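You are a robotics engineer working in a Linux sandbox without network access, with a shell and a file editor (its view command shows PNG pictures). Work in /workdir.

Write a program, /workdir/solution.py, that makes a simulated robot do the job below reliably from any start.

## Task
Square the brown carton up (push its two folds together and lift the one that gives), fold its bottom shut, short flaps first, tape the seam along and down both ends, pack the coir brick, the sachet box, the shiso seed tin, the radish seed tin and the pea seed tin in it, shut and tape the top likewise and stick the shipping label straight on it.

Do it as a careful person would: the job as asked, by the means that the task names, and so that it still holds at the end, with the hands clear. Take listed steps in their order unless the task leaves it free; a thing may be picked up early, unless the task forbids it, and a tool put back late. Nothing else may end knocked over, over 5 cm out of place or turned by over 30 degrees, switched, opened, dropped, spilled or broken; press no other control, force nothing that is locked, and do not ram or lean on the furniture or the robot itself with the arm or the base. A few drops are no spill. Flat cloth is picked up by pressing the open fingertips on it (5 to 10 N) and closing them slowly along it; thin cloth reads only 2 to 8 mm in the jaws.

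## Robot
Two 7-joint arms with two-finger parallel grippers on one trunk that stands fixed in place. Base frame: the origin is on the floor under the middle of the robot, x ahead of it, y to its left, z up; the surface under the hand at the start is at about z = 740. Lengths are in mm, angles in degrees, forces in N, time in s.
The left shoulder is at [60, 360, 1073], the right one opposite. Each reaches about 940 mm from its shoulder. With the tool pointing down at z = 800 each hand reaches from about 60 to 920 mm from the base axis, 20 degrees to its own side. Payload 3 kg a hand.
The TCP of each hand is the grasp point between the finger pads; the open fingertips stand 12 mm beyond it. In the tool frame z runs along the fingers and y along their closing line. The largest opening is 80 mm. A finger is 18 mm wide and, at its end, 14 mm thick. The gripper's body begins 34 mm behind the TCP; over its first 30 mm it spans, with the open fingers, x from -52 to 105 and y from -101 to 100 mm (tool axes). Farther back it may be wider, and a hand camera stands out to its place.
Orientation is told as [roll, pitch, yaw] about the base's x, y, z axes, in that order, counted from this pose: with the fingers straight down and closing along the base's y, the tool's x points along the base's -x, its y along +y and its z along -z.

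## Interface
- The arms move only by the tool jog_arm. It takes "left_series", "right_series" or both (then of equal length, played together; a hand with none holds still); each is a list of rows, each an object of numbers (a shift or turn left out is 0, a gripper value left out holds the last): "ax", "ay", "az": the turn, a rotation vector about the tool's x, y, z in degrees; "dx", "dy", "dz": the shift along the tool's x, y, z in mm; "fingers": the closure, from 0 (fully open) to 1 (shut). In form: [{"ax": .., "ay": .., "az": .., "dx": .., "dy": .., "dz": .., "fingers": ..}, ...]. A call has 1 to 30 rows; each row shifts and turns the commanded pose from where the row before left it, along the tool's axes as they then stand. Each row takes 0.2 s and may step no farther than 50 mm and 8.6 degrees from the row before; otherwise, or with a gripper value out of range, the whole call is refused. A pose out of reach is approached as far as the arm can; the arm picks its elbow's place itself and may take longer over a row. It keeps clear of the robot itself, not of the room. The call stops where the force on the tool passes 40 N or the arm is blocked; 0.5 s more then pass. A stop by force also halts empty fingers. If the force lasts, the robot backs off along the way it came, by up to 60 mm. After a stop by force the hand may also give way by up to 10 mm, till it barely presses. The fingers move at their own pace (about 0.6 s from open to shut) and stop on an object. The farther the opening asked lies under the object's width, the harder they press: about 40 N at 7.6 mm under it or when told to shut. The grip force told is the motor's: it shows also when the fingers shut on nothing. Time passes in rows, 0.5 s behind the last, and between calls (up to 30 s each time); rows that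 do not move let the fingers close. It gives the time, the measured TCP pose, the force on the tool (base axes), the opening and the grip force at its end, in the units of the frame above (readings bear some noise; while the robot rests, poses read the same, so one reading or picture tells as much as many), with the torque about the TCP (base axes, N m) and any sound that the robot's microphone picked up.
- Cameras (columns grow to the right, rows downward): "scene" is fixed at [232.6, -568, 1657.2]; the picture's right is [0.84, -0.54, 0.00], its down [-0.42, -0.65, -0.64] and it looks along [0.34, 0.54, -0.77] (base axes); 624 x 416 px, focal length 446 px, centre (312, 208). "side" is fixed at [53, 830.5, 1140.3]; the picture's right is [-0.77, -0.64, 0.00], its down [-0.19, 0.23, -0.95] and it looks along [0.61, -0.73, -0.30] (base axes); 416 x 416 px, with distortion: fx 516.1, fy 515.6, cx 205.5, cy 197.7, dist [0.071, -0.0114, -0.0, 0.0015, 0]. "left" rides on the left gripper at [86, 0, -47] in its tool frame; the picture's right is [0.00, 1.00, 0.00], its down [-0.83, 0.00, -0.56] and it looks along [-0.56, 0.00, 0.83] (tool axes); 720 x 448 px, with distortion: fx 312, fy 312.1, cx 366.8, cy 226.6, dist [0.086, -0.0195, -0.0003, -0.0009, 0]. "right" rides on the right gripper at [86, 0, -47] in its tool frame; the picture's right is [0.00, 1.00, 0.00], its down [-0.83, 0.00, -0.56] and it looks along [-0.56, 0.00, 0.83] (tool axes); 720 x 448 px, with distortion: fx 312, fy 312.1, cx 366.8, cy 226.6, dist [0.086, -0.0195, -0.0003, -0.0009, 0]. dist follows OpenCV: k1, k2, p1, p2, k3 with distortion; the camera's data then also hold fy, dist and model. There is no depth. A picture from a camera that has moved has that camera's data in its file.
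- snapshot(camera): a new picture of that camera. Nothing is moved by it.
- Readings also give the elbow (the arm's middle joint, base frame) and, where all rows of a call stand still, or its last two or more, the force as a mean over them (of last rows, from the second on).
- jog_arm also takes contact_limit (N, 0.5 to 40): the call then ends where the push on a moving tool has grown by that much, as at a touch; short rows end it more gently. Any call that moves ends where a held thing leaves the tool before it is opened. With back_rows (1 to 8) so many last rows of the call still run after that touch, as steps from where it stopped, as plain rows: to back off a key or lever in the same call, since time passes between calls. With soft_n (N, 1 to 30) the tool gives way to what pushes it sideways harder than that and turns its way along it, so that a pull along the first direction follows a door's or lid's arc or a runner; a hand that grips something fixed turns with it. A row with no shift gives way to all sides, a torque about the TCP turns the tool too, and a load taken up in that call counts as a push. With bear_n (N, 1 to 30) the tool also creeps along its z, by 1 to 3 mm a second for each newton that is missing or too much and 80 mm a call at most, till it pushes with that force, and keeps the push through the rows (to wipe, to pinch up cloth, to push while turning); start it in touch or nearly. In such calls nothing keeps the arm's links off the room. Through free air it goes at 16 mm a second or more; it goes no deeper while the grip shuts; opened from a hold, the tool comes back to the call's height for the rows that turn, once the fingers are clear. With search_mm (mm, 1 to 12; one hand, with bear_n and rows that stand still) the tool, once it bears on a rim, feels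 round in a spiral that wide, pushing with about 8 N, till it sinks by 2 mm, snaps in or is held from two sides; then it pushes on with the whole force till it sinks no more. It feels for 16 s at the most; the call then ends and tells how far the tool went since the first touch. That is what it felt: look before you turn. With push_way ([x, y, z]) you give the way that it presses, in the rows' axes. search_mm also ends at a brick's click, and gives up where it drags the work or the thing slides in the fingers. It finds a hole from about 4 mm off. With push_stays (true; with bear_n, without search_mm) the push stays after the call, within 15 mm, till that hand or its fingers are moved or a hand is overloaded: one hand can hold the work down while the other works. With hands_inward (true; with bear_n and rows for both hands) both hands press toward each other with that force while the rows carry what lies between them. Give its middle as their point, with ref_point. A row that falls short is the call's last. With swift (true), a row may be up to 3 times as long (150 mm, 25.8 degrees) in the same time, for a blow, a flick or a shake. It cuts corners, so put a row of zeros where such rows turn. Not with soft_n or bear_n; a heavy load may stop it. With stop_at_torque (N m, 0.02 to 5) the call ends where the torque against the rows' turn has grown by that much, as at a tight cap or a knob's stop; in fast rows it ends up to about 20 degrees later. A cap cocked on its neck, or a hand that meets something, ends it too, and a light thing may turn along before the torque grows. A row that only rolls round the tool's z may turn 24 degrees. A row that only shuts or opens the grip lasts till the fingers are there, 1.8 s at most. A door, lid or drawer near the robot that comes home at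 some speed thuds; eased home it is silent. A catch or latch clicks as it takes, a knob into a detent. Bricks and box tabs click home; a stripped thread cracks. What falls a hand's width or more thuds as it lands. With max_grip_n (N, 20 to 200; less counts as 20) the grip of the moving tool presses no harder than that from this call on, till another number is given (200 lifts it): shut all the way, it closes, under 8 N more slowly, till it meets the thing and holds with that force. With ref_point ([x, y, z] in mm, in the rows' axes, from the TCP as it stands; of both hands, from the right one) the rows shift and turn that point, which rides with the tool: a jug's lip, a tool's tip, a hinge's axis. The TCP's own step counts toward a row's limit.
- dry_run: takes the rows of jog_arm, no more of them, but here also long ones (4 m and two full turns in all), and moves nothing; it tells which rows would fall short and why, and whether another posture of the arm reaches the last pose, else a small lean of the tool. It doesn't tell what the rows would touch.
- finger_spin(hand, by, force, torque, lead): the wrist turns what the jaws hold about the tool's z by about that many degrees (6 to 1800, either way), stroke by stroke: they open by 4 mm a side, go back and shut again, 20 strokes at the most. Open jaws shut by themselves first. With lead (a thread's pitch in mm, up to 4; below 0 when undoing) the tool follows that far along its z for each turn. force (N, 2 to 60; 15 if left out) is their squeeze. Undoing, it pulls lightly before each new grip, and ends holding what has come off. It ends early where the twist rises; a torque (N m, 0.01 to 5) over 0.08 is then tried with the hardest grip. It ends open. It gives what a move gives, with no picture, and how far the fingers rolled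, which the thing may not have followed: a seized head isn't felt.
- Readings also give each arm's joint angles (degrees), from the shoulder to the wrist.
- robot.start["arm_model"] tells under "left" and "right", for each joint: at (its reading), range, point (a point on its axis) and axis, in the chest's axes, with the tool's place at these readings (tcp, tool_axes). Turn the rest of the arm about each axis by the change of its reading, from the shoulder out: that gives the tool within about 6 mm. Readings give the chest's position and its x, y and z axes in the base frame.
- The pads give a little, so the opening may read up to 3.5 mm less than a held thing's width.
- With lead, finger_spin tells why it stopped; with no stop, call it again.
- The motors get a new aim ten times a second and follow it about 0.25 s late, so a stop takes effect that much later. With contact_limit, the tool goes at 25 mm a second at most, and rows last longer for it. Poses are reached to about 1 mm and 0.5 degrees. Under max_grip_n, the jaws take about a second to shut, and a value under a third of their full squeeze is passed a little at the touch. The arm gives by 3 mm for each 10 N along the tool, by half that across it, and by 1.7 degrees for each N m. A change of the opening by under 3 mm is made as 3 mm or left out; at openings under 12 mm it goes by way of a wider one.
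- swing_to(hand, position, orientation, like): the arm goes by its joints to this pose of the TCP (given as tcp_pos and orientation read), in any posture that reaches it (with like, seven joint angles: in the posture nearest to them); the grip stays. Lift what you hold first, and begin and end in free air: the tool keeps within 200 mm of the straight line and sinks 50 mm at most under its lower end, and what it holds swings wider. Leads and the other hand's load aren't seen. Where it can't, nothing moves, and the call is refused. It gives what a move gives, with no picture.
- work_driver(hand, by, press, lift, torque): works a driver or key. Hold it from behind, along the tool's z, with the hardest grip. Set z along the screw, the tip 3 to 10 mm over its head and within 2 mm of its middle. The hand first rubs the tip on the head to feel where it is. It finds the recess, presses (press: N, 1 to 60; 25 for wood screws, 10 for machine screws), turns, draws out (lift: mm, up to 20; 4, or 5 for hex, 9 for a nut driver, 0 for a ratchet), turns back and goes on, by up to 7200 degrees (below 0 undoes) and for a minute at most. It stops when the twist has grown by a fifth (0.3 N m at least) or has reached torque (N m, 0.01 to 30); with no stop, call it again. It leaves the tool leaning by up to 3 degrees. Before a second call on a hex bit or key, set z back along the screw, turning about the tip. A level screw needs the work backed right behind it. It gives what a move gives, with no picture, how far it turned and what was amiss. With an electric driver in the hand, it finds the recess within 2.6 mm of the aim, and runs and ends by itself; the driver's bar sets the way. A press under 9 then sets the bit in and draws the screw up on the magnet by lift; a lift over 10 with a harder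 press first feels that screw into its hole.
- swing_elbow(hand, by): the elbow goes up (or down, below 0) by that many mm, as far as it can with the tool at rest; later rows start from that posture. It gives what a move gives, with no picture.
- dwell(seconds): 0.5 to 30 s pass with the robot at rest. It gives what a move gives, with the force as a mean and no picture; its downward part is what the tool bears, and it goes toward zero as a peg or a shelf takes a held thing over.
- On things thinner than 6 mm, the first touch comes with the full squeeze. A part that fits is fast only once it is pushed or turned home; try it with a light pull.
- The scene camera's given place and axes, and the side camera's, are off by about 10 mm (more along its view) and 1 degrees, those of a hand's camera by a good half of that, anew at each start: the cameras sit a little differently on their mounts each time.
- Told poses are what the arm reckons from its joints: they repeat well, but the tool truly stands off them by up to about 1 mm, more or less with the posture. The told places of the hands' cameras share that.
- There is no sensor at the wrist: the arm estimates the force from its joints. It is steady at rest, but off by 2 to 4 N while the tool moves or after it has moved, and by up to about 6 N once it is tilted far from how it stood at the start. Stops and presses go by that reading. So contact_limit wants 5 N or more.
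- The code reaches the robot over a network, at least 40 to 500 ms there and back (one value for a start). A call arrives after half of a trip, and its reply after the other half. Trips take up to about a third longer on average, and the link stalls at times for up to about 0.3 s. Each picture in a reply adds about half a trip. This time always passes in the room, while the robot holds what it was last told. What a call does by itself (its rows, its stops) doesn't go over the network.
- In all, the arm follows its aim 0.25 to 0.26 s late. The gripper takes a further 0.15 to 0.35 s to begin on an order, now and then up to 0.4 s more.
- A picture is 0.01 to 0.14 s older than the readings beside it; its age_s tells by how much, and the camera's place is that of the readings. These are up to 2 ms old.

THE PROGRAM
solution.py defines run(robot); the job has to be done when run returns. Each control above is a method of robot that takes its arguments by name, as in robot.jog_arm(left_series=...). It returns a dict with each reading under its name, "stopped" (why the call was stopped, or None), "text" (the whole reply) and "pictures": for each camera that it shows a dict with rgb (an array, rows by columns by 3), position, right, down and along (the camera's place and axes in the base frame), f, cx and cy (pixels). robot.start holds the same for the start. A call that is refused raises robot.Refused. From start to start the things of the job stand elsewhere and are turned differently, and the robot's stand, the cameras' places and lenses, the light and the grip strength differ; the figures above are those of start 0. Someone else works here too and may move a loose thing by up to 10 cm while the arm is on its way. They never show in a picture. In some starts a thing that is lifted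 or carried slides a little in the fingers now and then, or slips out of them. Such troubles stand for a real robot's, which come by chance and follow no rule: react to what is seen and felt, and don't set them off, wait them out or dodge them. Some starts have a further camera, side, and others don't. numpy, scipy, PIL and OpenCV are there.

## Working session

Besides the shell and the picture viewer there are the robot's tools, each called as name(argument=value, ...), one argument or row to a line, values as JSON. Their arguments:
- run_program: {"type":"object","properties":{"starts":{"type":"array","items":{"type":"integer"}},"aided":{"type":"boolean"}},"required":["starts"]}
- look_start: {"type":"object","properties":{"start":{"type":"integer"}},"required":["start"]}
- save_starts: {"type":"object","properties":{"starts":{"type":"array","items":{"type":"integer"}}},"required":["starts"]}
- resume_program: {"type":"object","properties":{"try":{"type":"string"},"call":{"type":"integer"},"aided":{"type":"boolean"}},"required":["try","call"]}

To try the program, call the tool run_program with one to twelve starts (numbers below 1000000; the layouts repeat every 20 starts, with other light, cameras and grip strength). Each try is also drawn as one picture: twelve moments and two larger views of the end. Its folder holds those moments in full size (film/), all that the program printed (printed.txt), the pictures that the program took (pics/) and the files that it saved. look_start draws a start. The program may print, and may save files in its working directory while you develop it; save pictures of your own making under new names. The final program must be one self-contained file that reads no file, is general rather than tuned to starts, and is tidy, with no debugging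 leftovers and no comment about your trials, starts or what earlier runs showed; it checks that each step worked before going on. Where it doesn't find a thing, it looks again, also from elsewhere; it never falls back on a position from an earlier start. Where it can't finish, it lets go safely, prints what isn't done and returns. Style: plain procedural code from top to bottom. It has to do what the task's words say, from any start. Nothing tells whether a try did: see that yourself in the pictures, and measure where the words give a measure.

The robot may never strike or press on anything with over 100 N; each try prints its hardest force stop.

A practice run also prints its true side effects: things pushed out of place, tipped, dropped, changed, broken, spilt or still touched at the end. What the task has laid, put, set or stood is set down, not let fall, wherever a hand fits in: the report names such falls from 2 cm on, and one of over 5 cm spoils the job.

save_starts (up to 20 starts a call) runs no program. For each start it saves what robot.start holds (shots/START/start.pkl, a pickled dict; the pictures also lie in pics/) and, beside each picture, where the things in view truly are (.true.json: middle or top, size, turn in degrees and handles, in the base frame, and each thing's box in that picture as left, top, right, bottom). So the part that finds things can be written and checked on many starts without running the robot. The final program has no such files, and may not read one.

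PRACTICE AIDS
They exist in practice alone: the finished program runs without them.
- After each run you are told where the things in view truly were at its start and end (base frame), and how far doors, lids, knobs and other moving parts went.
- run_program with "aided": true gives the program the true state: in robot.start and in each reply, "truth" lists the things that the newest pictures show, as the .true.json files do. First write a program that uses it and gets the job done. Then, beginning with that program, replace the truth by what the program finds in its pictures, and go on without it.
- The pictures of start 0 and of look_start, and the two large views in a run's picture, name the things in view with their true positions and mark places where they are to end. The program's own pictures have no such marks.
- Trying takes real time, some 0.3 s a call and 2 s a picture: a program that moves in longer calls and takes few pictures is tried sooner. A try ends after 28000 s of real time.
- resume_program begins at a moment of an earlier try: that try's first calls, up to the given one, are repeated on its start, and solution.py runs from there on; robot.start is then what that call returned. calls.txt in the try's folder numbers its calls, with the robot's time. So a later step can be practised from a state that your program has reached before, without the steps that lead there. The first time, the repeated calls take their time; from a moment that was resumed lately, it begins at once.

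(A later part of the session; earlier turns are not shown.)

```bash
cd /workdir; ls; ls dev dev/src; cat dev/mk2.sh; cat dev/src/core.py
```

```text
__pycache__
dev
pics
runs
shots
solution.py
start0
dev:
arm.py
cl0.py
e1.py
e10.py
e11.py
e12.py
e13.py
e14.py
e15.py
e16.py
e17.py
e18.py
e19.py
e2.py
e20.py
e21.py
e22.py
e23.py
e24.py
e25.py
e26.py
e27.py
e28.py
e29.py
e3.py
e30.py
e31.py
e4.py
e5.py
e6.py
e7.py
e8.py
e9.py
end0.py
fl0.py
gun0.py
k1.py
k10.py
k11.py
k12.py
k2.py
k3.py
k4.py
k5.py
k6.py
k7.py
k8.py
k9.py
kin.py
kin2.py
last.sh
lay.py
lib0.py
mk.sh
mk2.sh
mont.py
off.py
off2.py
sq0.py
src
top.py
top2.py
tp.py
v1.py
v2.py
v3.py
vis.py

dev/src:
arm.py
carry.py
core.py
dbg.py
end.py
t1.py
t2.py
t3.py
t4.py
t5.py
t6.py
t7.py
tape.py
#!/bin/bash
cd /workdir/dev/src; f=""; for a in core dbg arm "$@" end; do f="$f $a.py"; done; cat $f > /workdir/solution.py; python3 -m py_compile /workdir/solution.py && echo ok
"""Makes up a flat carton, tapes its bottom, packs five goods in it, tapes its top and labels it."""
import cv2
import numpy as np
from scipy.optimize import least_squares
from scipy.spatial.transform import Rotation as Rot

TABLE = 740.0
SHELF_HEIGHT = 1378.0  # of the lamp under the shelf that overhangs the back of the table
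HANDS = ('left', 'right')
SIDE = {'left': 1, 'right': -1}
DOWN = np.diag([-1.0, 1.0, -1.0])  # tool axes with the fingers straight down

S = {}  # the robot, its latest reply, the commanded poses and what has been found


class Trouble(Exception):
    """A step did not work out."""


# ---------------------------------------------------------------- geometry

def V(*a):
    return np.array(a, float)


def unit(v):
    return np.array(v, float) / np.linalg.norm(v)


def sind(a):
    return np.sin(np.radians(a))


def cosd(a):
    return np.cos(np.radians(a))


def Rx(a):
    return Rot.from_euler('x', a, degrees=True).as_matrix()


def Ry(a):
    return Rot.from_euler('y', a, degrees=True).as_matrix()


def Rz(a):
    return Rot.from_euler('z', a, degrees=True).as_matrix()


def frame(z, x):
    """Axes with this z and with their x as near as can be to that one."""
    z = unit(z)
    x = unit(x - z * np.dot(x, z))
    return np.column_stack([x, np.cross(z, x), z])


def place(R, on_tool, at):
    """The pose with tool axes R that puts a point of the tool at a place."""
    return at - R @ on_tool, R


def within(base, pose):
    """A pose given in the axes of another one, told in the base frame."""
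    return base[0] + base[1] @ pose[0], base[1] @ pose[1]


def shifted(pose, by):
    return pose[0] + by, pose[1]


def turn_between(a, b):
    return Rot.from_matrix(a[1].T @ b[1]).as_rotvec()


def between(a, b, t):
    return a[0] + (b[0] - a[0]) * t, a[1] @ Rot.from_rotvec(turn_between(a, b) * t).as_matrix()


def fractions(a, b, mm, deg):
    """Even steps from pose a to pose b, none longer than mm or deg."""
    n = max(np.linalg.norm(b[0] - a[0]) / mm, np.degrees(np.linalg.norm(turn_between(a, b))) / deg, 1)
    return np.arange(1, np.ceil(n) + 1) / np.ceil(n)


# ---------------------------------------------------------------- moving

def act(control, **arguments):
    S['reply'] = getattr(S['robot'], control)(**arguments)
    S['heard'] += S['reply']['text'] + '\n'
    return S['reply']


def pose_of(hand):
    turn = Rot.from_euler('xyz', S['reply'][hand + '_orientation'], degrees=True)
    return np.array(S['reply'][hand + '_tcp_pos'], float), turn.as_matrix() @ DOWN


def force(hand):
    return np.array(S['reply'][hand + '_force'], float)


def width(hand):
    return S['reply'][hand + '_gripper_width']


def joints(hand):
    return np.array(S['reply'][hand + '_joint angles'], float)


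def take_poses_as_read():
    for hand in HANDS:
        S[hand] = pose_of(hand)


def row(a, b):
    shift, turn = a[1].T @ (b[0] - a[0]), np.degrees(turn_between(a, b))
    return dict(zip(('dx', 'dy', 'dz', 'ax', 'ay', 'az'), map(float, [*shift, *turn])))


def move(ways, mm=40, deg=8, opening=None, loose=False, **options):
    """Takes each hand in ways through its list of poses, all in step. Tells whether a touch ended the move."""
    rows = {hand: [] for hand in ways}
    ways = {hand: [S[hand]] + list(way) for hand, way in ways.items()}
    for i in range(1, min(map(len, ways.values()))):
        steps = max((fractions(way[i - 1], way[i], mm, deg) for way in ways.values()), key=len)
        for hand, way in ways.items():
            poses = [way[i - 1]] + [between(way[i - 1], way[i], t) for t in steps]
            rows[hand] += [row(a, b) for a, b in zip(poses, poses[1:])]
    if opening is not None:
        for hand in rows:
            rows[hand][0]['fingers'] = 1 - opening / 80
    count = min(map(len, rows.values()))
    batch = int(np.ceil(count / np.ceil(count / 30)))
    for i in range(0, count, batch):
        stopped = act('jog_arm', **{hand + '_series': rows[hand][i:i + batch] for hand in rows}, **options)['stopped']
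        if stopped:
            for hand in ways:
                S[hand] = pose_of(hand)
            if 'contact_limit' in options:
                return True
            raise Trouble(stopped)
    for hand, way in ways.items():
        S[hand] = way[-1]
        if np.linalg.norm(pose_of(hand)[0] - way[-1][0]) > 20:
            S[hand] = pose_of(hand)
            if not loose:
                raise Trouble('the %s hand fell short of its aim' % hand)
    return False


def go(hand, *poses, **options):
    return move({hand: poses}, **options)


def both(pairs, **options):
    """Takes the two hands through a list of (left, right) poses."""
    return move(dict(zip(HANDS, zip(*pairs))), **options)


def nudge(hand, by, **options):
    return go(hand, shifted(S[hand], by), **options)


def set_opening(hands, opening):
    act('jog_arm', **{hand + '_series': [{'fingers': 1 - opening / 80}] for hand in hands})


def settle():
    act('jog_arm', left_series=[{}] * 3, right_series=[{}] * 3)


def begin(robot):
    S.update(robot=robot, reply=robot.start, heard='', model=ARM_MODEL(robot), chest=V(*robot.start['chest position']),
             load={hand: [] for hand in HANDS})
    take_poses_as_read()
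```

```bash
cd /workdir/dev/src; cat arm.py dbg.py end.py carry.py tape.py
```

```text
# ---------------------------------------------------------------- postures

def chain(hand, q):
    """TCP places, tool axes, joint points and joint axes of an arm, for many sets of joint angles at once."""
    model, chest = S['model'][hand], S['chest']
    turn, offset = np.tile(np.eye(3), (len(q), 1, 1)), np.zeros((len(q), 3))
    points, axes = [], []
    for i in range(7):
        point, axis = model['point'][i] + chest, unit(model['axis'][i])
        points.append(turn @ point + offset)
        axes.append(turn @ axis)
        turn = turn @ Rot.from_rotvec(np.radians(q[:, i:i + 1] - model['at'][i]) * axis).as_matrix()
        offset = points[-1] - turn @ point
    return turn @ (model['tcp'] + chest) + offset, turn @ np.transpose(model['tool_axes']), np.stack(points, 1), np.stack(axes, 1)


def solve(hand, pose, q, rounds, bounded=False):
    """Moves the joint angles to a pose by least steps, as the arm does. Gives them and what each set misses by."""
    low, high = np.transpose(S['model'][hand]['range'])
    for _ in range(rounds):
        p, R, points, axes = chain(hand, q)
        miss = np.hstack([(pose[0] - p) / 300, Rot.from_matrix(pose[1] @ R.transpose(0, 2, 1)).as_rotvec()])
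        J = np.concatenate([np.cross(axes, (p[:, None] - points) / 300), axes], 2)
        step = J @ np.linalg.solve(J.transpose(0, 2, 1) @ J + 1e-3 * np.eye(6), miss[..., None])
        q = q + np.degrees(np.clip(step[..., 0], -0.4, 0.4))
        if bounded:
            q = np.clip(q, low, high)
    return q, np.linalg.norm(miss, axis=1) * 300


def limbs(hand, q):
    """Centres of balls, about 60 mm in radius, that cover the arm (eight), the gripper and what it holds."""
    p, R, points, _ = chain(hand, q)
    shoulder, elbow, wrist = points[:, 1], points[:, 3], points[:, 4]
    upper = [shoulder + (elbow - shoulder) * t for t in (0.5, 1)]
    fore = [elbow + (wrist - elbow) * t for t in (0.25, 0.5, 0.75, 1)]
    gripper = [V(0, 0, -240), V(0, 0, -150), V(0, 55, -70), V(0, -55, -70), V(60, 0, -65), V(0, 0, -35)]
    tool = [p + R @ at for at in gripper + S['load'][hand]]
    return np.stack(upper + fore + tool, 1)


def leeway(hand, q):
    """Degrees to each joint's limit, then half the mm to the mast, the other arm's column, the table and the shelf."""
    low, high = np.transpose(S['model'][hand]['range'])
    x, y, z = limbs(hand, q).transpose(2, 0, 1)
    mast = np.hypot(x + 150, y) - 110
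    column = np.sqrt((x - 60) ** 2 + (y + SIDE[hand] * 360) ** 2 + np.maximum(z - 1100, 0) ** 2) - 170
    table = np.minimum(z[:, :6].min(1) - 110, z[:, 6:8].min(1) - 85) - TABLE
    shelf = np.hypot(np.maximum(S['shelf'] - x, 0), np.maximum(SHELF_HEIGHT - z, 0)) - 62
    return np.column_stack([np.minimum(q - low, high - q), np.column_stack([mast.min(1), column.min(1), table, shelf.min(1)]) / 2])


def postures(hand, poses, q=None):
    """Follows a list of poses from many postures. Gives the joint angles along the way and each posture's least leeway."""
    if q is None:
        low, high = np.transpose(S['model'][hand]['range'])
        q = low + (high - low) * np.random.default_rng(0).uniform(0.1, 0.9, (200, 7))
        q, _ = solve(hand, poses[0], q, 30, bounded=True)
    way, least = [], np.full((len(q), 12), 999.0)
    for pose in [poses[0]] + [between(a, b, t) for a, b in zip(poses, poses[1:]) for t in fractions(a, b, 50, 10)]:
        before = q
        q, miss = solve(hand, pose, q, 4)
        way.append(q)
        least = np.minimum(least, np.column_stack([leeway(hand, q), np.where(miss < 3, 60 - abs(q - before).max(1), -99)]))
    return np.stack(way, 1), least


def swing_leeway(hand, start, ends):
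    """The least leeway on the way by the joints between one posture and each of many."""
    other = HANDS[hand == 'left']
    others = limbs(other, joints(other)[None])[0]
    line = chain(hand, start[None])[0], chain(hand, ends)[0]
    least = np.full(len(ends), 999.0)
    for t in np.linspace(0, 1, 17)[1:-1]:
        q = start + (ends - start) * t
        balls, tcp = limbs(hand, q), chain(hand, q)[0]
        x, y, z = balls.transpose(2, 0, 1)
        carton = np.hypot(np.maximum(np.hypot(x - S['centre'][0], y - S['centre'][1]) - 140, 0), np.maximum(z - 995, 0))
        leaflet = np.hypot(np.maximum(S['shelf'] + 150 - x, 0), np.maximum(z - 1005, 0))
        apart = np.linalg.norm(balls[:, :, None] - others, axis=3).min((1, 2)) - 130
        stray = 200 - np.linalg.norm(tcp - line[0] - (line[1] - line[0]) * t, axis=1)
        sink = tcp[:, 2] - np.minimum(line[0][:, 2], line[1][:, 2]) + 70
        room = np.minimum.reduce([carton.min(1) - 50, leaflet.min(1) - 50, z.min(1) - 880, apart, stray, sink]) / 2
        least = np.minimum.reduce([least, room, leeway(hand, q)[:, 7:].min(1)])
    return least


def swing(hand, q):
    """Takes an arm to a posture by its joints. Tells whether it could."""
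    p, R = (part[0] for part in chain(hand, q[None])[:2])
    turn = Rot.from_matrix(R @ DOWN).as_euler('xyz', degrees=True)
    try:
        stopped = act('swing_to', hand=hand, position=p.tolist(), orientation=turn.tolist(), like=q.tolist())['stopped']
    except S['robot'].Refused as e:
        trace('   refused', str(e)[:100])
        return False
    trace('   swung', q.round(), '->', joints(hand).round())
    S[hand] = pose_of(hand)
    if stopped:
        raise Trouble(stopped)
    return True


def swings_to(hand, q):
    """The postures to pass on the way to posture q, in one swing or two, and the least leeway on that way."""
    now = joints(hand)
    single = swing_leeway(hand, now, q[None])[0]
    if single > 10:
        return [q], single
    low, high = np.transpose(S['model'][hand]['range'])
    halts = np.clip((now + q) / 2 + np.random.default_rng(0).normal(0, 25, (400, 7)), low + 10, high - 10)
    least = np.minimum(swing_leeway(hand, now, halts), swing_leeway(hand, q, halts))
    return ([halts[least.argmax()], q], least.max()) if least.max() > single + 3 else ([q], single)


def ready(hand, poses):
    """Brings a hand through free air to the first of these poses, in a posture from which it can follow them all."""
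    now = joints(hand)
    direct = postures(hand, [S[hand]] + poses, now[None])[1]
    trace('ready', hand, 'direct %.0f/%s' % (direct.min(), LIMITS[direct.argmin()]))
    direct = direct.min()
    if direct < 12:
        way, least = postures(hand, poses)
        trace('   best %.0f/%s' % (least.min(1).max(), LIMITS[least[least.min(1).argmax()].argmin()]))
        first, along = way[:, 0], least.min(1)
        merit = np.minimum(along, 20) - 0.012 * abs(first - now).sum(1)
        plans = []
        for i in np.argsort(-merit):
            if along[i] > direct + 2 and len(plans) < 5 and all(abs(first[i] - plan[1][-1]).max() > 25 for plan in plans):
                halts, room = swings_to(hand, first[i])
                plans.append((min(merit[i], room + 5) - len(halts), halts, room))
        for _, halts, room in sorted(plans, key=lambda plan: -plan[0]):
            trace('   plan', round(_), len(halts), round(room))
            if room > -5 and all(swing(hand, q) for q in halts):
                break
    go(hand, poses[0])


def ready_both(pairs):
    for hand, poses in zip(HANDS, zip(*pairs)):
        ready(hand, list(poses))


# ---------------------------------------------------------------- dev only
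import pickle, builtins
np.set_printoptions(precision=1, suppress=True, linewidth=220)
_log = open('log.txt', 'w')
TR = {}
def ARM_MODEL(robot):
    return robot.start.get('arm_model') or pickle.load(open('/workdir/shots/0/start.pkl', 'rb'))['arm_model']
def trace(*a):
    builtins.print(*a, file=_log); _log.flush()
_act = act
NCALL = [0]
def act(control, **arguments):
    r = _act(control, **arguments); NCALL[0] += 1
    for t in r.get('truth') or []: TR[t['name']] = t
    ex = [l[:200] for l in r['text'].split('\n') if l and not l.startswith(('left_', 'right_', 'clock', 'chest', 'left joints', 'right joints', 'heard: rip'))]
    if ex and control != 'snapshot': trace('   #%d t=%.0f' % (NCALL[0], r['clock']), ex)
    return r
def T(name): return TR.get(name) or TR.get('brown carton ' + name)
def shot(cam, name=None):
    try: r = S['robot'].snapshot(camera=cam); NCALL[0] += 1
    except S['robot'].Refused: return
    for t in r.get('truth') or []: TR[t['name']] = t
    S['reply']['truth'] = r.get('truth') or []
    p = r['pictures'][cam]; p['truth'] = r.get('truth')
    if name:
        cv2.imwrite(name + '.png', p['rgb'][:, :, ::-1]); pickle.dump(p, open(name + '.pkl', 'wb'))
    return p
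def fl(tag=''):
    seen = {x['name'] for x in S['reply'].get('truth', [])}
    c = T('brown carton') or dict(centre=None, yaw=None, tilt=None)
    flaps = ' '.join('%s%s=%.0f' % (n.split()[2][:2], n.split()[3][0].upper(), t['now']) for n, t in sorted(TR.items()) if n.endswith('flap') and abs(t['now']) > 1.5 and n in seen)
    walls = [t['now'] for n, t in TR.items() if n.endswith('wall') and n in seen]
    trace('%s #%d t=%.0f c=%s yaw %s tilt %s %s %s | FL%s FR%s' % (tag, NCALL[0], S['reply']['clock'], c['centre'], c['yaw'], c['tilt'], walls[:1], flaps, force('left'), force('right')))
def qs(tag=''):
    trace(tag, 'qL', joints('left').round(), 'qR', joints('right').round())
def parts():
    for t in S['reply'].get('truth', []):
        if 'carton' in t['name']: trace('   ', t['name'][13:], {k: v for k, v in t.items() if k in ('centre', 'top', 'yaw', 'tilt', 'now', 'pivot', 'axis', 'size')})
def names(): trace([t['name'] for t in S['reply'].get('truth', []) if 'carton' not in t['name']])
def gb(tag, box):
    p, R = pose_of('right'); G = R @ S['grip'][1].T
    roller = box[1].T @ (p + G @ (ROLLER - S['grip'][0]) - box[0])
    g = T('red tape gun'); seen = any(x['name'] == 'red tape gun' for x in S['reply'].get('truth', []))
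    off = S['grip'][0] + G.T @ (np.array(g['centre']) - p) if seen else None
    c = T('brown carton'); heard = [l[7:] for l in S['heard'].split('\n') if 'heard' in l]; S['heard'] = ''
    trace(tag, '#%d roller' % NCALL[0], roller, 'F', box[1].T @ force('right'), 'Ty %.2f' % (box[1].T @ S['reply']['right_torque'])[1], 'w', width('right'), 'gun', off, 'FL', box[1].T @ force('left'), [int(x) for x in c['centre'][:2]], int(c['yaw']), heard or '')
def cam_pose(cam_pos, target, x):
    along = unit(np.array(target, float) - cam_pos)
    down = -np.array(x, float); down = unit(down - along * down.dot(along))
    C = np.column_stack([np.cross(down, along), down, along])
    Ct = np.column_stack([[0, 1, 0], unit([-0.827, 0, -0.562]), unit([-0.562, 0, 0.827])])
    R = C @ Ct.T
    return (np.array(cam_pos, float) - R @ V(86, 0, -47), R)
LIMITS = ['q1', 'q2', 'q3', 'q4', 'q5', 'q6', 'q7', 'ms', 'co', 'tb', 'sh', 'jp']


def run(robot):
    begin(robot)
    for t in robot.start.get('truth') or []: TR[t['name']] = t
    try: trial()
    except Trouble as e:
        trace('TROUBLE', e); qs(); fl()
        for h in HANDS: trace(h, pose_of(h)[0], S['reply'][h + '_orientation'])
        for c in ('left', 'right', 'scene', 'side'): shot(c, 'stop_' + c)


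# ---------------------------------------------------------------- carrying the carton between both hands

HEADING = -47  # of the carton's length while it is worked on


def clamp(centre, heading, roll, tilt, gap=-2.5):
    """Both hands' poses with their fingertips gap mm off the long walls. At roll 0 the cameras are underneath."""
    pair = []
    for side in (1, -1):
        R = Rz(heading) @ Ry(roll) @ frame(V(0, -side * cosd(tilt), -sind(tilt)), V(0, 0, -1))
        pair.append(place(R, V(0, 0, 12), centre + Rz(heading) @ V(0, side * (78.5 + gap + 9 * sind(abs(tilt))), 0)))
    return pair


def clamp_way(stations):
    """Clamp poses in short steps through a list of (centre, heading, roll, tilt)."""
    way = []
    for a, b in zip(stations, stations[1:]):
        count = int(max(np.linalg.norm(b[0] - a[0]) / 20, *(abs(u - v) / 5 for u, v in zip(a[1:], b[1:])), 1))
        way += [clamp(*(u + (v - u) * (k + 1) / count for u, v in zip(a, b))) for k in range(count)]
    return way


# ---------------------------------------------------------------- taping

ROLLER = V(141, -50, 0)  # in the gun's axes: x from the handle to the head, z up as it lies on the table
GRIP = (V(-44, -18, 3), Ry(-30) @ Rz(180) @ DOWN)
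UPRIGHT = np.column_stack([V(0, 0, -1), V(1, 0, 0), V(0, -1, 0)])
HALF = 113.75


def gun_at(box, x, z, lean, y=0):
    """The right hand's pose with the gun's roller at a place of the carton's frame, the handle leaning ahead."""
    G = Ry(-lean) @ UPRIGHT
    return within(box, within((V(x, y, z) - G @ ROLLER, G), S['grip']))


def on_seam(box, top, s, press, lean):
    """The gun's pose s mm along the tape's track, counted from the top of the first end wall."""
    r, bend = 12 - press, np.pi * 6
    first, second = np.clip(s / bend, 0, 1) * 90, np.clip((s - bend - 2 * HALF) / bend, 0, 1) * 90
    x = HALF - np.clip(s - bend, 0, 2 * HALF) + r * cosd(first + second)
    z = top + min(s, 0) - max(s - 2 * bend - 2 * HALF, 0) + r * sind(first + second)
    return gun_at(box, x, z, lean)
```

```bash
cd /workdir/dev/src; cat t1.py; echo ------; cat t2.py; echo ------; cat t6.py; echo -----; cat t7.py
```

```text
def trial():
    shot('scene'); fl('start'); qs()
    c, spot = V(559, 103, 900), V(560, -40, 0)
    mid = V(559, 103, 0)
    way = clamp_way([(c, 0, 90, 0), (c + V(0, 0, 60), 0, 90, 0), (c + V(30, 0, 50), 0, 135, 0), (c + V(46.5, 0, 0), 0, 180, 0), (c + V(46.5, 0, -28), 0, 180, 0)])
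    pre = [clamp(c + V(0, 0, 150), 0, 90, 0, 80), clamp(c, 0, 90, 0, 20)]
    ready_both(pre + way); qs('ready')
    both(pre, opening=64)
    both([clamp(c, 0, 90, 0)], mm=4); settle(); shot('side'); fl('clamped')
    both(way, mm=20, deg=5); settle(); shot('side'); fl('way')
    both([clamp(c + V(46.5, 0, -35), 0, 180, 0)], mm=3); settle(); fl('down')
    both([clamp(c + V(46.5, 0, -35), 0, 180, 0, 15)], mm=5); shot('side'); fl('open')
    both([clamp(c + V(46.5, 0, 100), 0, 180, 0, 100)])
    c = mid + V(0, 0, 866)
    way = clamp_way([(c, 0, 0, 42), (c + V(0, 0, 15), 0, 0, 42), (spot + V(0, 0, 881), HEADING, 0, 42), (spot + V(0, 0, 870), HEADING, 0, 42)])
    pre = [clamp(c + V(0, 0, 180), 0, 0, 42, 90), clamp(c, 0, 0, 42, 20)]
    ready_both(pre + way); qs('ready')
    both(pre)
    both([clamp(c, 0, 0, 42)], mm=4); settle(); shot('side', 's0'); fl('clamped')
    n = len(way)
    for k in range(3):
        both(way[n * k // 3:n * (k + 1) // 3], mm=20, deg=5); settle(); shot('side', 's%d' % (k + 1)); fl('way')
    qs()
    for z in (866, 864):
        both([clamp(spot + V(0, 0, z), HEADING, 0, 42)], mm=3); settle(); fl('z %d' % z)
    both([clamp(spot + V(0, 0, z), HEADING, 0, 42, 25)], mm=5); shot('side', 's6'); fl('open'); shot('scene', 'c0'); parts()
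    both([clamp(spot + V(0, 0, 1060), HEADING, 0, 60, 60)])
------
def trial():
    shot('side'); fl('start'); qs()
    c = V(554, 90, 875)
    pre = [clamp(c + V(0, 0, 180), 0, 0, 42, 90), clamp(c, 0, 0, 42, 20)]
    ready_both(pre + [clamp(c, 0, 0, 10)]); qs('ready')
    both(pre, opening=64)
    for t in (42, 30, 20, 10):
        both([clamp(c, 0, 0, t, 15)])
        both([clamp(c, 0, 0, t, -4)], mm=4); settle(); shot('side'); fl('clamped %d' % t)
        both([clamp(c + V(0, 0, 15), 0, 0, t, -4)], mm=4); settle(); shot('side'); fl('  lifted')
        act('dwell', seconds=10); shot('side'); fl('  later')
        both([clamp(c, 0, 0, t, -4)], mm=4); settle(); shot('side'); fl('  down')
        both([clamp(c, 0, 0, t, 15)], mm=5)
------
def hold_pose(box, x, z):
    lean = 10 * np.sign(x)
    return within(box, place(Ry(lean) @ (DOWN if x < 0 else Rz(180) @ DOWN), V(9, 0, 12), V(x, 0, z)))
def trial():
    shot('side'); fl('start'); qs()
    H = -50
    c, spot = V(555, 90, 866), V(555, -35, 866)
    S['shelf'] = 690; S['centre'] = spot
    both([clamp(spot + V(0, 0, 170), H, 0, 50, 50)]); shot('side')
    box = (V(555, -36, 0), Rz(H)); top = 918.75
    S['grip'] = GRIP
    gun = (V(605, -251, 769), Rz(10))
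    turned = shifted(gun, V(-35, -3, 0))
    tail = (V(-130, -18, 0), Rz(180) @ DOWN)
    go('left', shifted(S['left'], V(-200, 200, 0)))
    pick = within(turned, GRIP)
    way = [shifted(within(gun, tail), V(0, -60, 270)), shifted(within(gun, tail), V(0, 0, 50)), within(gun, tail), within(turned, tail), shifted(within(turned, tail), V(0, 0, 40)), shifted(pick, V(0, 0, 40)), pick]
    ready('right', way); qs('ready')
    go('right', way[1], opening=44)
    go('right', way[2], mm=10); set_opening(['right'], 0); go('right', way[3], mm=8, deg=3); set_opening(['right'], 44)
    go('right', way[4], way[5]); shot('right', 'g00'); trace(T('red tape gun'), turned[0])
    trace(go('right', pick, mm=5, contact_limit=7), pose_of('right')[0], pick[0])
    set_opening(['right'], 0); settle(); shot('right', 'g0'); gb('gripped', box)
    S['load']['right'] = [GRIP[1].T @ (at - GRIP[0]) for at in (V(36, 10, 0), V(115, -35, 0))]
    nudge('right', V(0, 0, 30), mm=10); gb('lifted', box)
    go('right', shifted(pick, V(0, -60, 280)))
    way = [gun_at(box, 170, top + 130, -48), gun_at(box, 150, top - 28, -48), on_seam(box, top, 0, 0, -48), on_seam(box, top, 30, 0, -35), on_seam(box, top, 140, 0, -15)]
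    ready('right', way); gb('over', box); qs()
    ready('left', [hold_pose(box, -50, 1020), hold_pose(box, -50, 912)]); qs()
    go('left', hold_pose(box, -50, 965), opening=64, mm=15)
    go('left', hold_pose(box, -50, 911), mm=5); settle(); shot('side', 's1'); fl('held')
    go('right', way[1], mm=25); settle(); gb('near', box); shot('scene', 'c0'); qs(); shot('right', 'g1'); shot('left', 'l1')
    trace('grip force', S['reply']['right_grasp_force'])
    for p in (-4, -1, 1, 3, 5):
        go('right', on_seam(box, top, -30, p, -48), mm=4); settle(); gb('p %d' % p, box)
    go('right', *[on_seam(box, top, s_, -10, -48) for s_ in (-30, 0, 6, 12, 19, 40)], mm=8); settle(); gb('round', box); shot('scene', 'c1')
-----
def trial():
    box = (V(555, -36, 0), Rz(-50)); top = 918.75; S['grip'] = GRIP; S['shelf'] = 690; S['centre'] = box[0]
    shot('right')
    go('right', on_seam(box, top, -45, -12, -10), mm=15, deg=4)
    for p in np.arange(-5, 9, 1.5):
        go('right', on_seam(box, top, -45, p, -10), mm=4); settle(); gb('p %.1f' % p, box)
    for s_ in (-35, -25, -15):
        go('right', on_seam(box, top, s_, p, -10), mm=4); settle(); gb('s %.1f' % s_, box)
    go('right', on_seam(box, top, -15, -12, -10), on_seam(box, top, 60, -40, -10), on_seam(box, top, 60, -20, -45), mm=15, deg=4)
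    for p in np.arange(-12, 3, 1.5):
        go('right', on_seam(box, top, 60, p, -45), mm=4); settle(); gb('top p %.1f' % p, box)
```

```bash
cd /workdir/dev; cat sq0.py e15.py; echo -----; cat fl0.py e17.py e20.py e19.py
```

```text
def frames():
    global C, o, W
    c = T('brown carton')
    C = Rz(c['yaw'] + 90); o = V(c['centre'][0], c['centre'][1], 740)
    W = lambda x, y, z: o + C @ V(x, y, z)
def folds(phi, psi, by, bz, tl, tr_, sq):
    e = 3 * sind((phi + psi) / 2) - 1
    A = W(0, by + 220 * cosd(phi) + e - sq, bz + 220 * sind(phi))
    D = W(0, by - 150 * cosd(psi) - e + sq, bz + 150 * sind(psi))
    return place(C @ Rx(tl) @ Rz(-90) @ R0, V(-9, 0, 5), A), place(C @ Rx(tr_) @ Rz(90) @ R0, V(-9, 0, 5), D)
def opening(th):
    phi = np.interp(th, [2, 12, 25, 45, 135], [2, 11, 20, 30, 85]); psi = th - phi + np.interp(th, [2, 12], [0, 0])
    by = -110 + np.interp(th, [20, 60], [0, 125])
    bz = np.interp(th, [2, 12, 25], [8, 8, 16])
    sq = np.interp(th, [0, 6, 12, 20, 30, 45], [11, 11, 7, 4, 3, 2])
    return folds(phi, psi, by, bz, min(np.interp(th, [20, 70], [0, 12]), 44 - psi), max(-3, phi - 44), sq)
def both(poses, **kw):
    return move(left=[p[0] for p in poses], right=[p[1] for p in poses], **kw)
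def run(robot):
    init(robot); frames()
    both([folds(0.5, 0.5, -110, 150, 0, -3, -8)], lf=0.4, rf=0.4)
    both([folds(0.5, 0.5, -110, 8, 0, -3, -8)], mm=25)
    snap('scene')
    both([folds(0.5, 0.5, -110, 8, 0, -3, 11)], mm=3); tr('pushed')
    last = 2
    for th in (6, 12, 20, 30, 45, 60, 75, 90, 105, 120, 135):
        a = np.linspace(last, th, 4)[1:]; last = th
        both([opening(t) for t in a], mm=8); tr('th %d' % th)
        if th in (90, 135): snap('side', 'side%d' % th); snap('scene')
    report()
    for phi, psi, bz in ((84, 40, 14), (82, 30, 12), (80, 20, 9), (78, 10, 6)):
        both([folds(phi, psi, 15, bz, min(15, 44 - psi), phi - 45, 0)], mm=6); tr('back %d' % (phi + psi))
    snap('side', 'side2'); snap('scene')
    shift(left=C @ V(0, 30, 10), mm=5); tr('left away')
    shift(left=C @ V(0, 60, 60), right=C @ V(0, -10, 10)); shift(right=C @ V(0, -100, 150)); tr('free')
    move(right=cam_pose(W(-280, -260, 200), W(0, -60, 100), x=[0, 0, 1])); snap('right', 'r0'); tr(); parts()
-----
def carton():
    """centre of the standing carton at table level, and its frame."""
    t = T('brown carton'); a = (t['yaw'] + 90) % 180 - 90
    C = Rz(a); w = T('back wall') or t
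    p = V(t['centre'][0], t['centre'][1], 0)
    side = np.sign((C.T @ (p - V(*T('inside')['top'][:2], 0)))[1])
    return p - C @ V(0, side * 77, 0), C
def fl(tag=''):
    seen = {x['name'] for x in S['r'].get('truth', [])}
    c = T('brown carton')
    flaps = ' '.join('%s%s=%.0f' % (n.split()[2][:2], n.split()[3][0].upper(), t['now']) for n, t in sorted(S['truth'].items()) if n.endswith('flap') and abs(t['now']) > 1 and n in seen)
    walls = [t['now'] for n, t in S['truth'].items() if n.endswith('wall') and n in seen]
    extra = [l for l in S['r']['text'].split('\n') if not l.startswith(('left_', 'right_', 'clock', 'chest', 'left joints', 'right joints'))]
    print('%s t=%.0f c=%s yaw %s tilt %s %s %s | FL%s FR%s %s %s' % (tag, S['r']['clock'], c['centre'], c['yaw'], c['tilt'], walls[:1], flaps, force('left'), force('right'), (S['r']['stopped'] or '')[:300], extra or ''))
def on_flap(pivot, inward, a, r, R, w=0.0):
    """pose whose closed fingertips touch the outer face of a flap folded by a, r from its hinge."""
    u = inward * sind(a) + V(0, 0, cosd(a)); n = -inward * cosd(a) + V(0, 0, sind(a))
    reach = 9 * abs(R[:, 0] @ n) + (14 + w / 2) * abs(R[:, 1] @ n)
    return place(R, V(0, 0, 12), pivot + r * u + (1.75 + reach) * n)
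def push_flap(pivot, inward, a, r, lean):
    """pose of a hand, camera outward and leaning outward, whose finger holds a flap at angle a."""
    R = frame(inward * sind(lean) - V(0, 0, cosd(lean)), x=-inward)
    if a >= lean: return on_flap(pivot, inward, a, r, R)
    edge = pivot + 75 * (inward * sind(a) + V(0, 0, cosd(a)))
    return place(R, V(-9 - 1.75, 0, 12 - (75 - r)), edge)
def run(robot):
    init(robot); snap('scene'); fl('start')
    o = V(556, 91, 0)
    shift(left=V(0, 60, 60), right=V(0, -60, 60), lf=1, rf=1)
    RL = Rz(-90) @ R0; RR = Rz(90) @ R0
    print(RL[:, 0])
    def splay(a, r, tilt=0):
        out = []
        for h, s, R in (('left', 1, RL), ('right', -1, RR)):
            out.append(place(Rx(-s * tilt) @ R, V(9, 0, 12), o + V(0, s * (75 + r * sind(a)), 917 + r * cosd(a))))
        return out
    P = splay(-3, 120)
    both([[(p + V(0, s * 100, 0), R) for (p, R), s in zip(P, (1, -1))], P]); report('above')
    both([splay(-5, 60)], mm=10); snap('side', 's0'); snap('left'); fl('in'); brief()
    last = -5
    for a in (15, 30, 45, 60, 75, 90):
        both([splay(t, 60) for t in np.linspace(last, a, 4)[1:]], mm=6); wait(2); last = a; fl('out %d' % a)
    snap('side', 's1'); snap('left')
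    both([splay(t, 60) for t in np.linspace(90, 15, 6)[1:]], mm=10); fl('back'); snap('left'); fl()
    robot.dwell(seconds=10); snap('side', 's2'); fl('later')
    shift(left=V(0, 60, 100), right=V(0, -60, 100)); snap('side', 's3'); fl('free')
def run(robot):
    init(robot); snap('scene'); fl('start')
    o = V(555, 90, 0)
    def short(a, r, up=0):
        lean = np.interp(a, [130, 160], [22, 14])
        RL = Ry(lean) @ Rz(-179.9) @ R0; RR = Ry(-lean) @ R0
        return [on_flap(o + V(112, 0, 913 + up), V(-1, 0, 0), a, r, RL), on_flap(o + V(-112, 0, 913 + up), V(1, 0, 0), a, r, RR)]
    rad = lambda a: np.interp(a, [100, 150], [42, 35])
    def way(a, b): return [short(t, rad(t)) for t in np.linspace(a, b, 2 + int(abs(a - b) / 10))[1:]]
    def arc(a, b, **kw): both(way(a, b), **kw)
    both([short(70, 45)], mm=15); snap('left'); report()
    last = 70
    for top in (140, 150, 160):
        arc(last, top, mm=6); wait(2); fl('%d' % top); report(); arc(top, 70, mm=8); wait(2); fl('back')
    shift(left=V(0, 0, 100), right=V(0, 0, 100)); snap('side', 's3'); snap('left', 'l2'); fl('free')
def run(robot):
    init(robot); snap('scene'); fl('start')
    o = V(555, 90, 0)
    def long(a, d=V(0, 0, 0)):
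        r = np.interp(a, [30, 90], [60, 42]); lean = np.interp(a, [-50, 60], [0, 30])
        return [push_flap(o + V(0, s * 77, 917) + d * V(1, s, 1), V(0, -s, 0), a, r, lean) for s in (1, -1)]
    shift(left=V(0, 150, 30), right=V(0, -150, 30))
    both([long(-50, V(0, 12, 90))]); report('above')
    both([long(-50, V(0, 12, 0))], mm=15); snap('side', 's0'); snap('left'); fl('in')
    last = -50
    for a in (-25, 0, 15, 30, 45, 60, 75, 90):
        both([long(t) for t in np.linspace(last, a, 4)[1:]], mm=6); wait(2); last = a; fl('in %d' % a)
        if S['r']['stopped']: break
    snap('side', 's1'); snap('left', 'l0'); fl(); report()
    both([long(t) for t in np.linspace(90, 15, 6)[1:]], mm=10); fl('back'); snap('left', 'l1'); fl()
    shift(left=V(0, 60, 100), right=V(0, -60, 100)); snap('side', 's3'); snap('left', 'l2'); fl('free')
```

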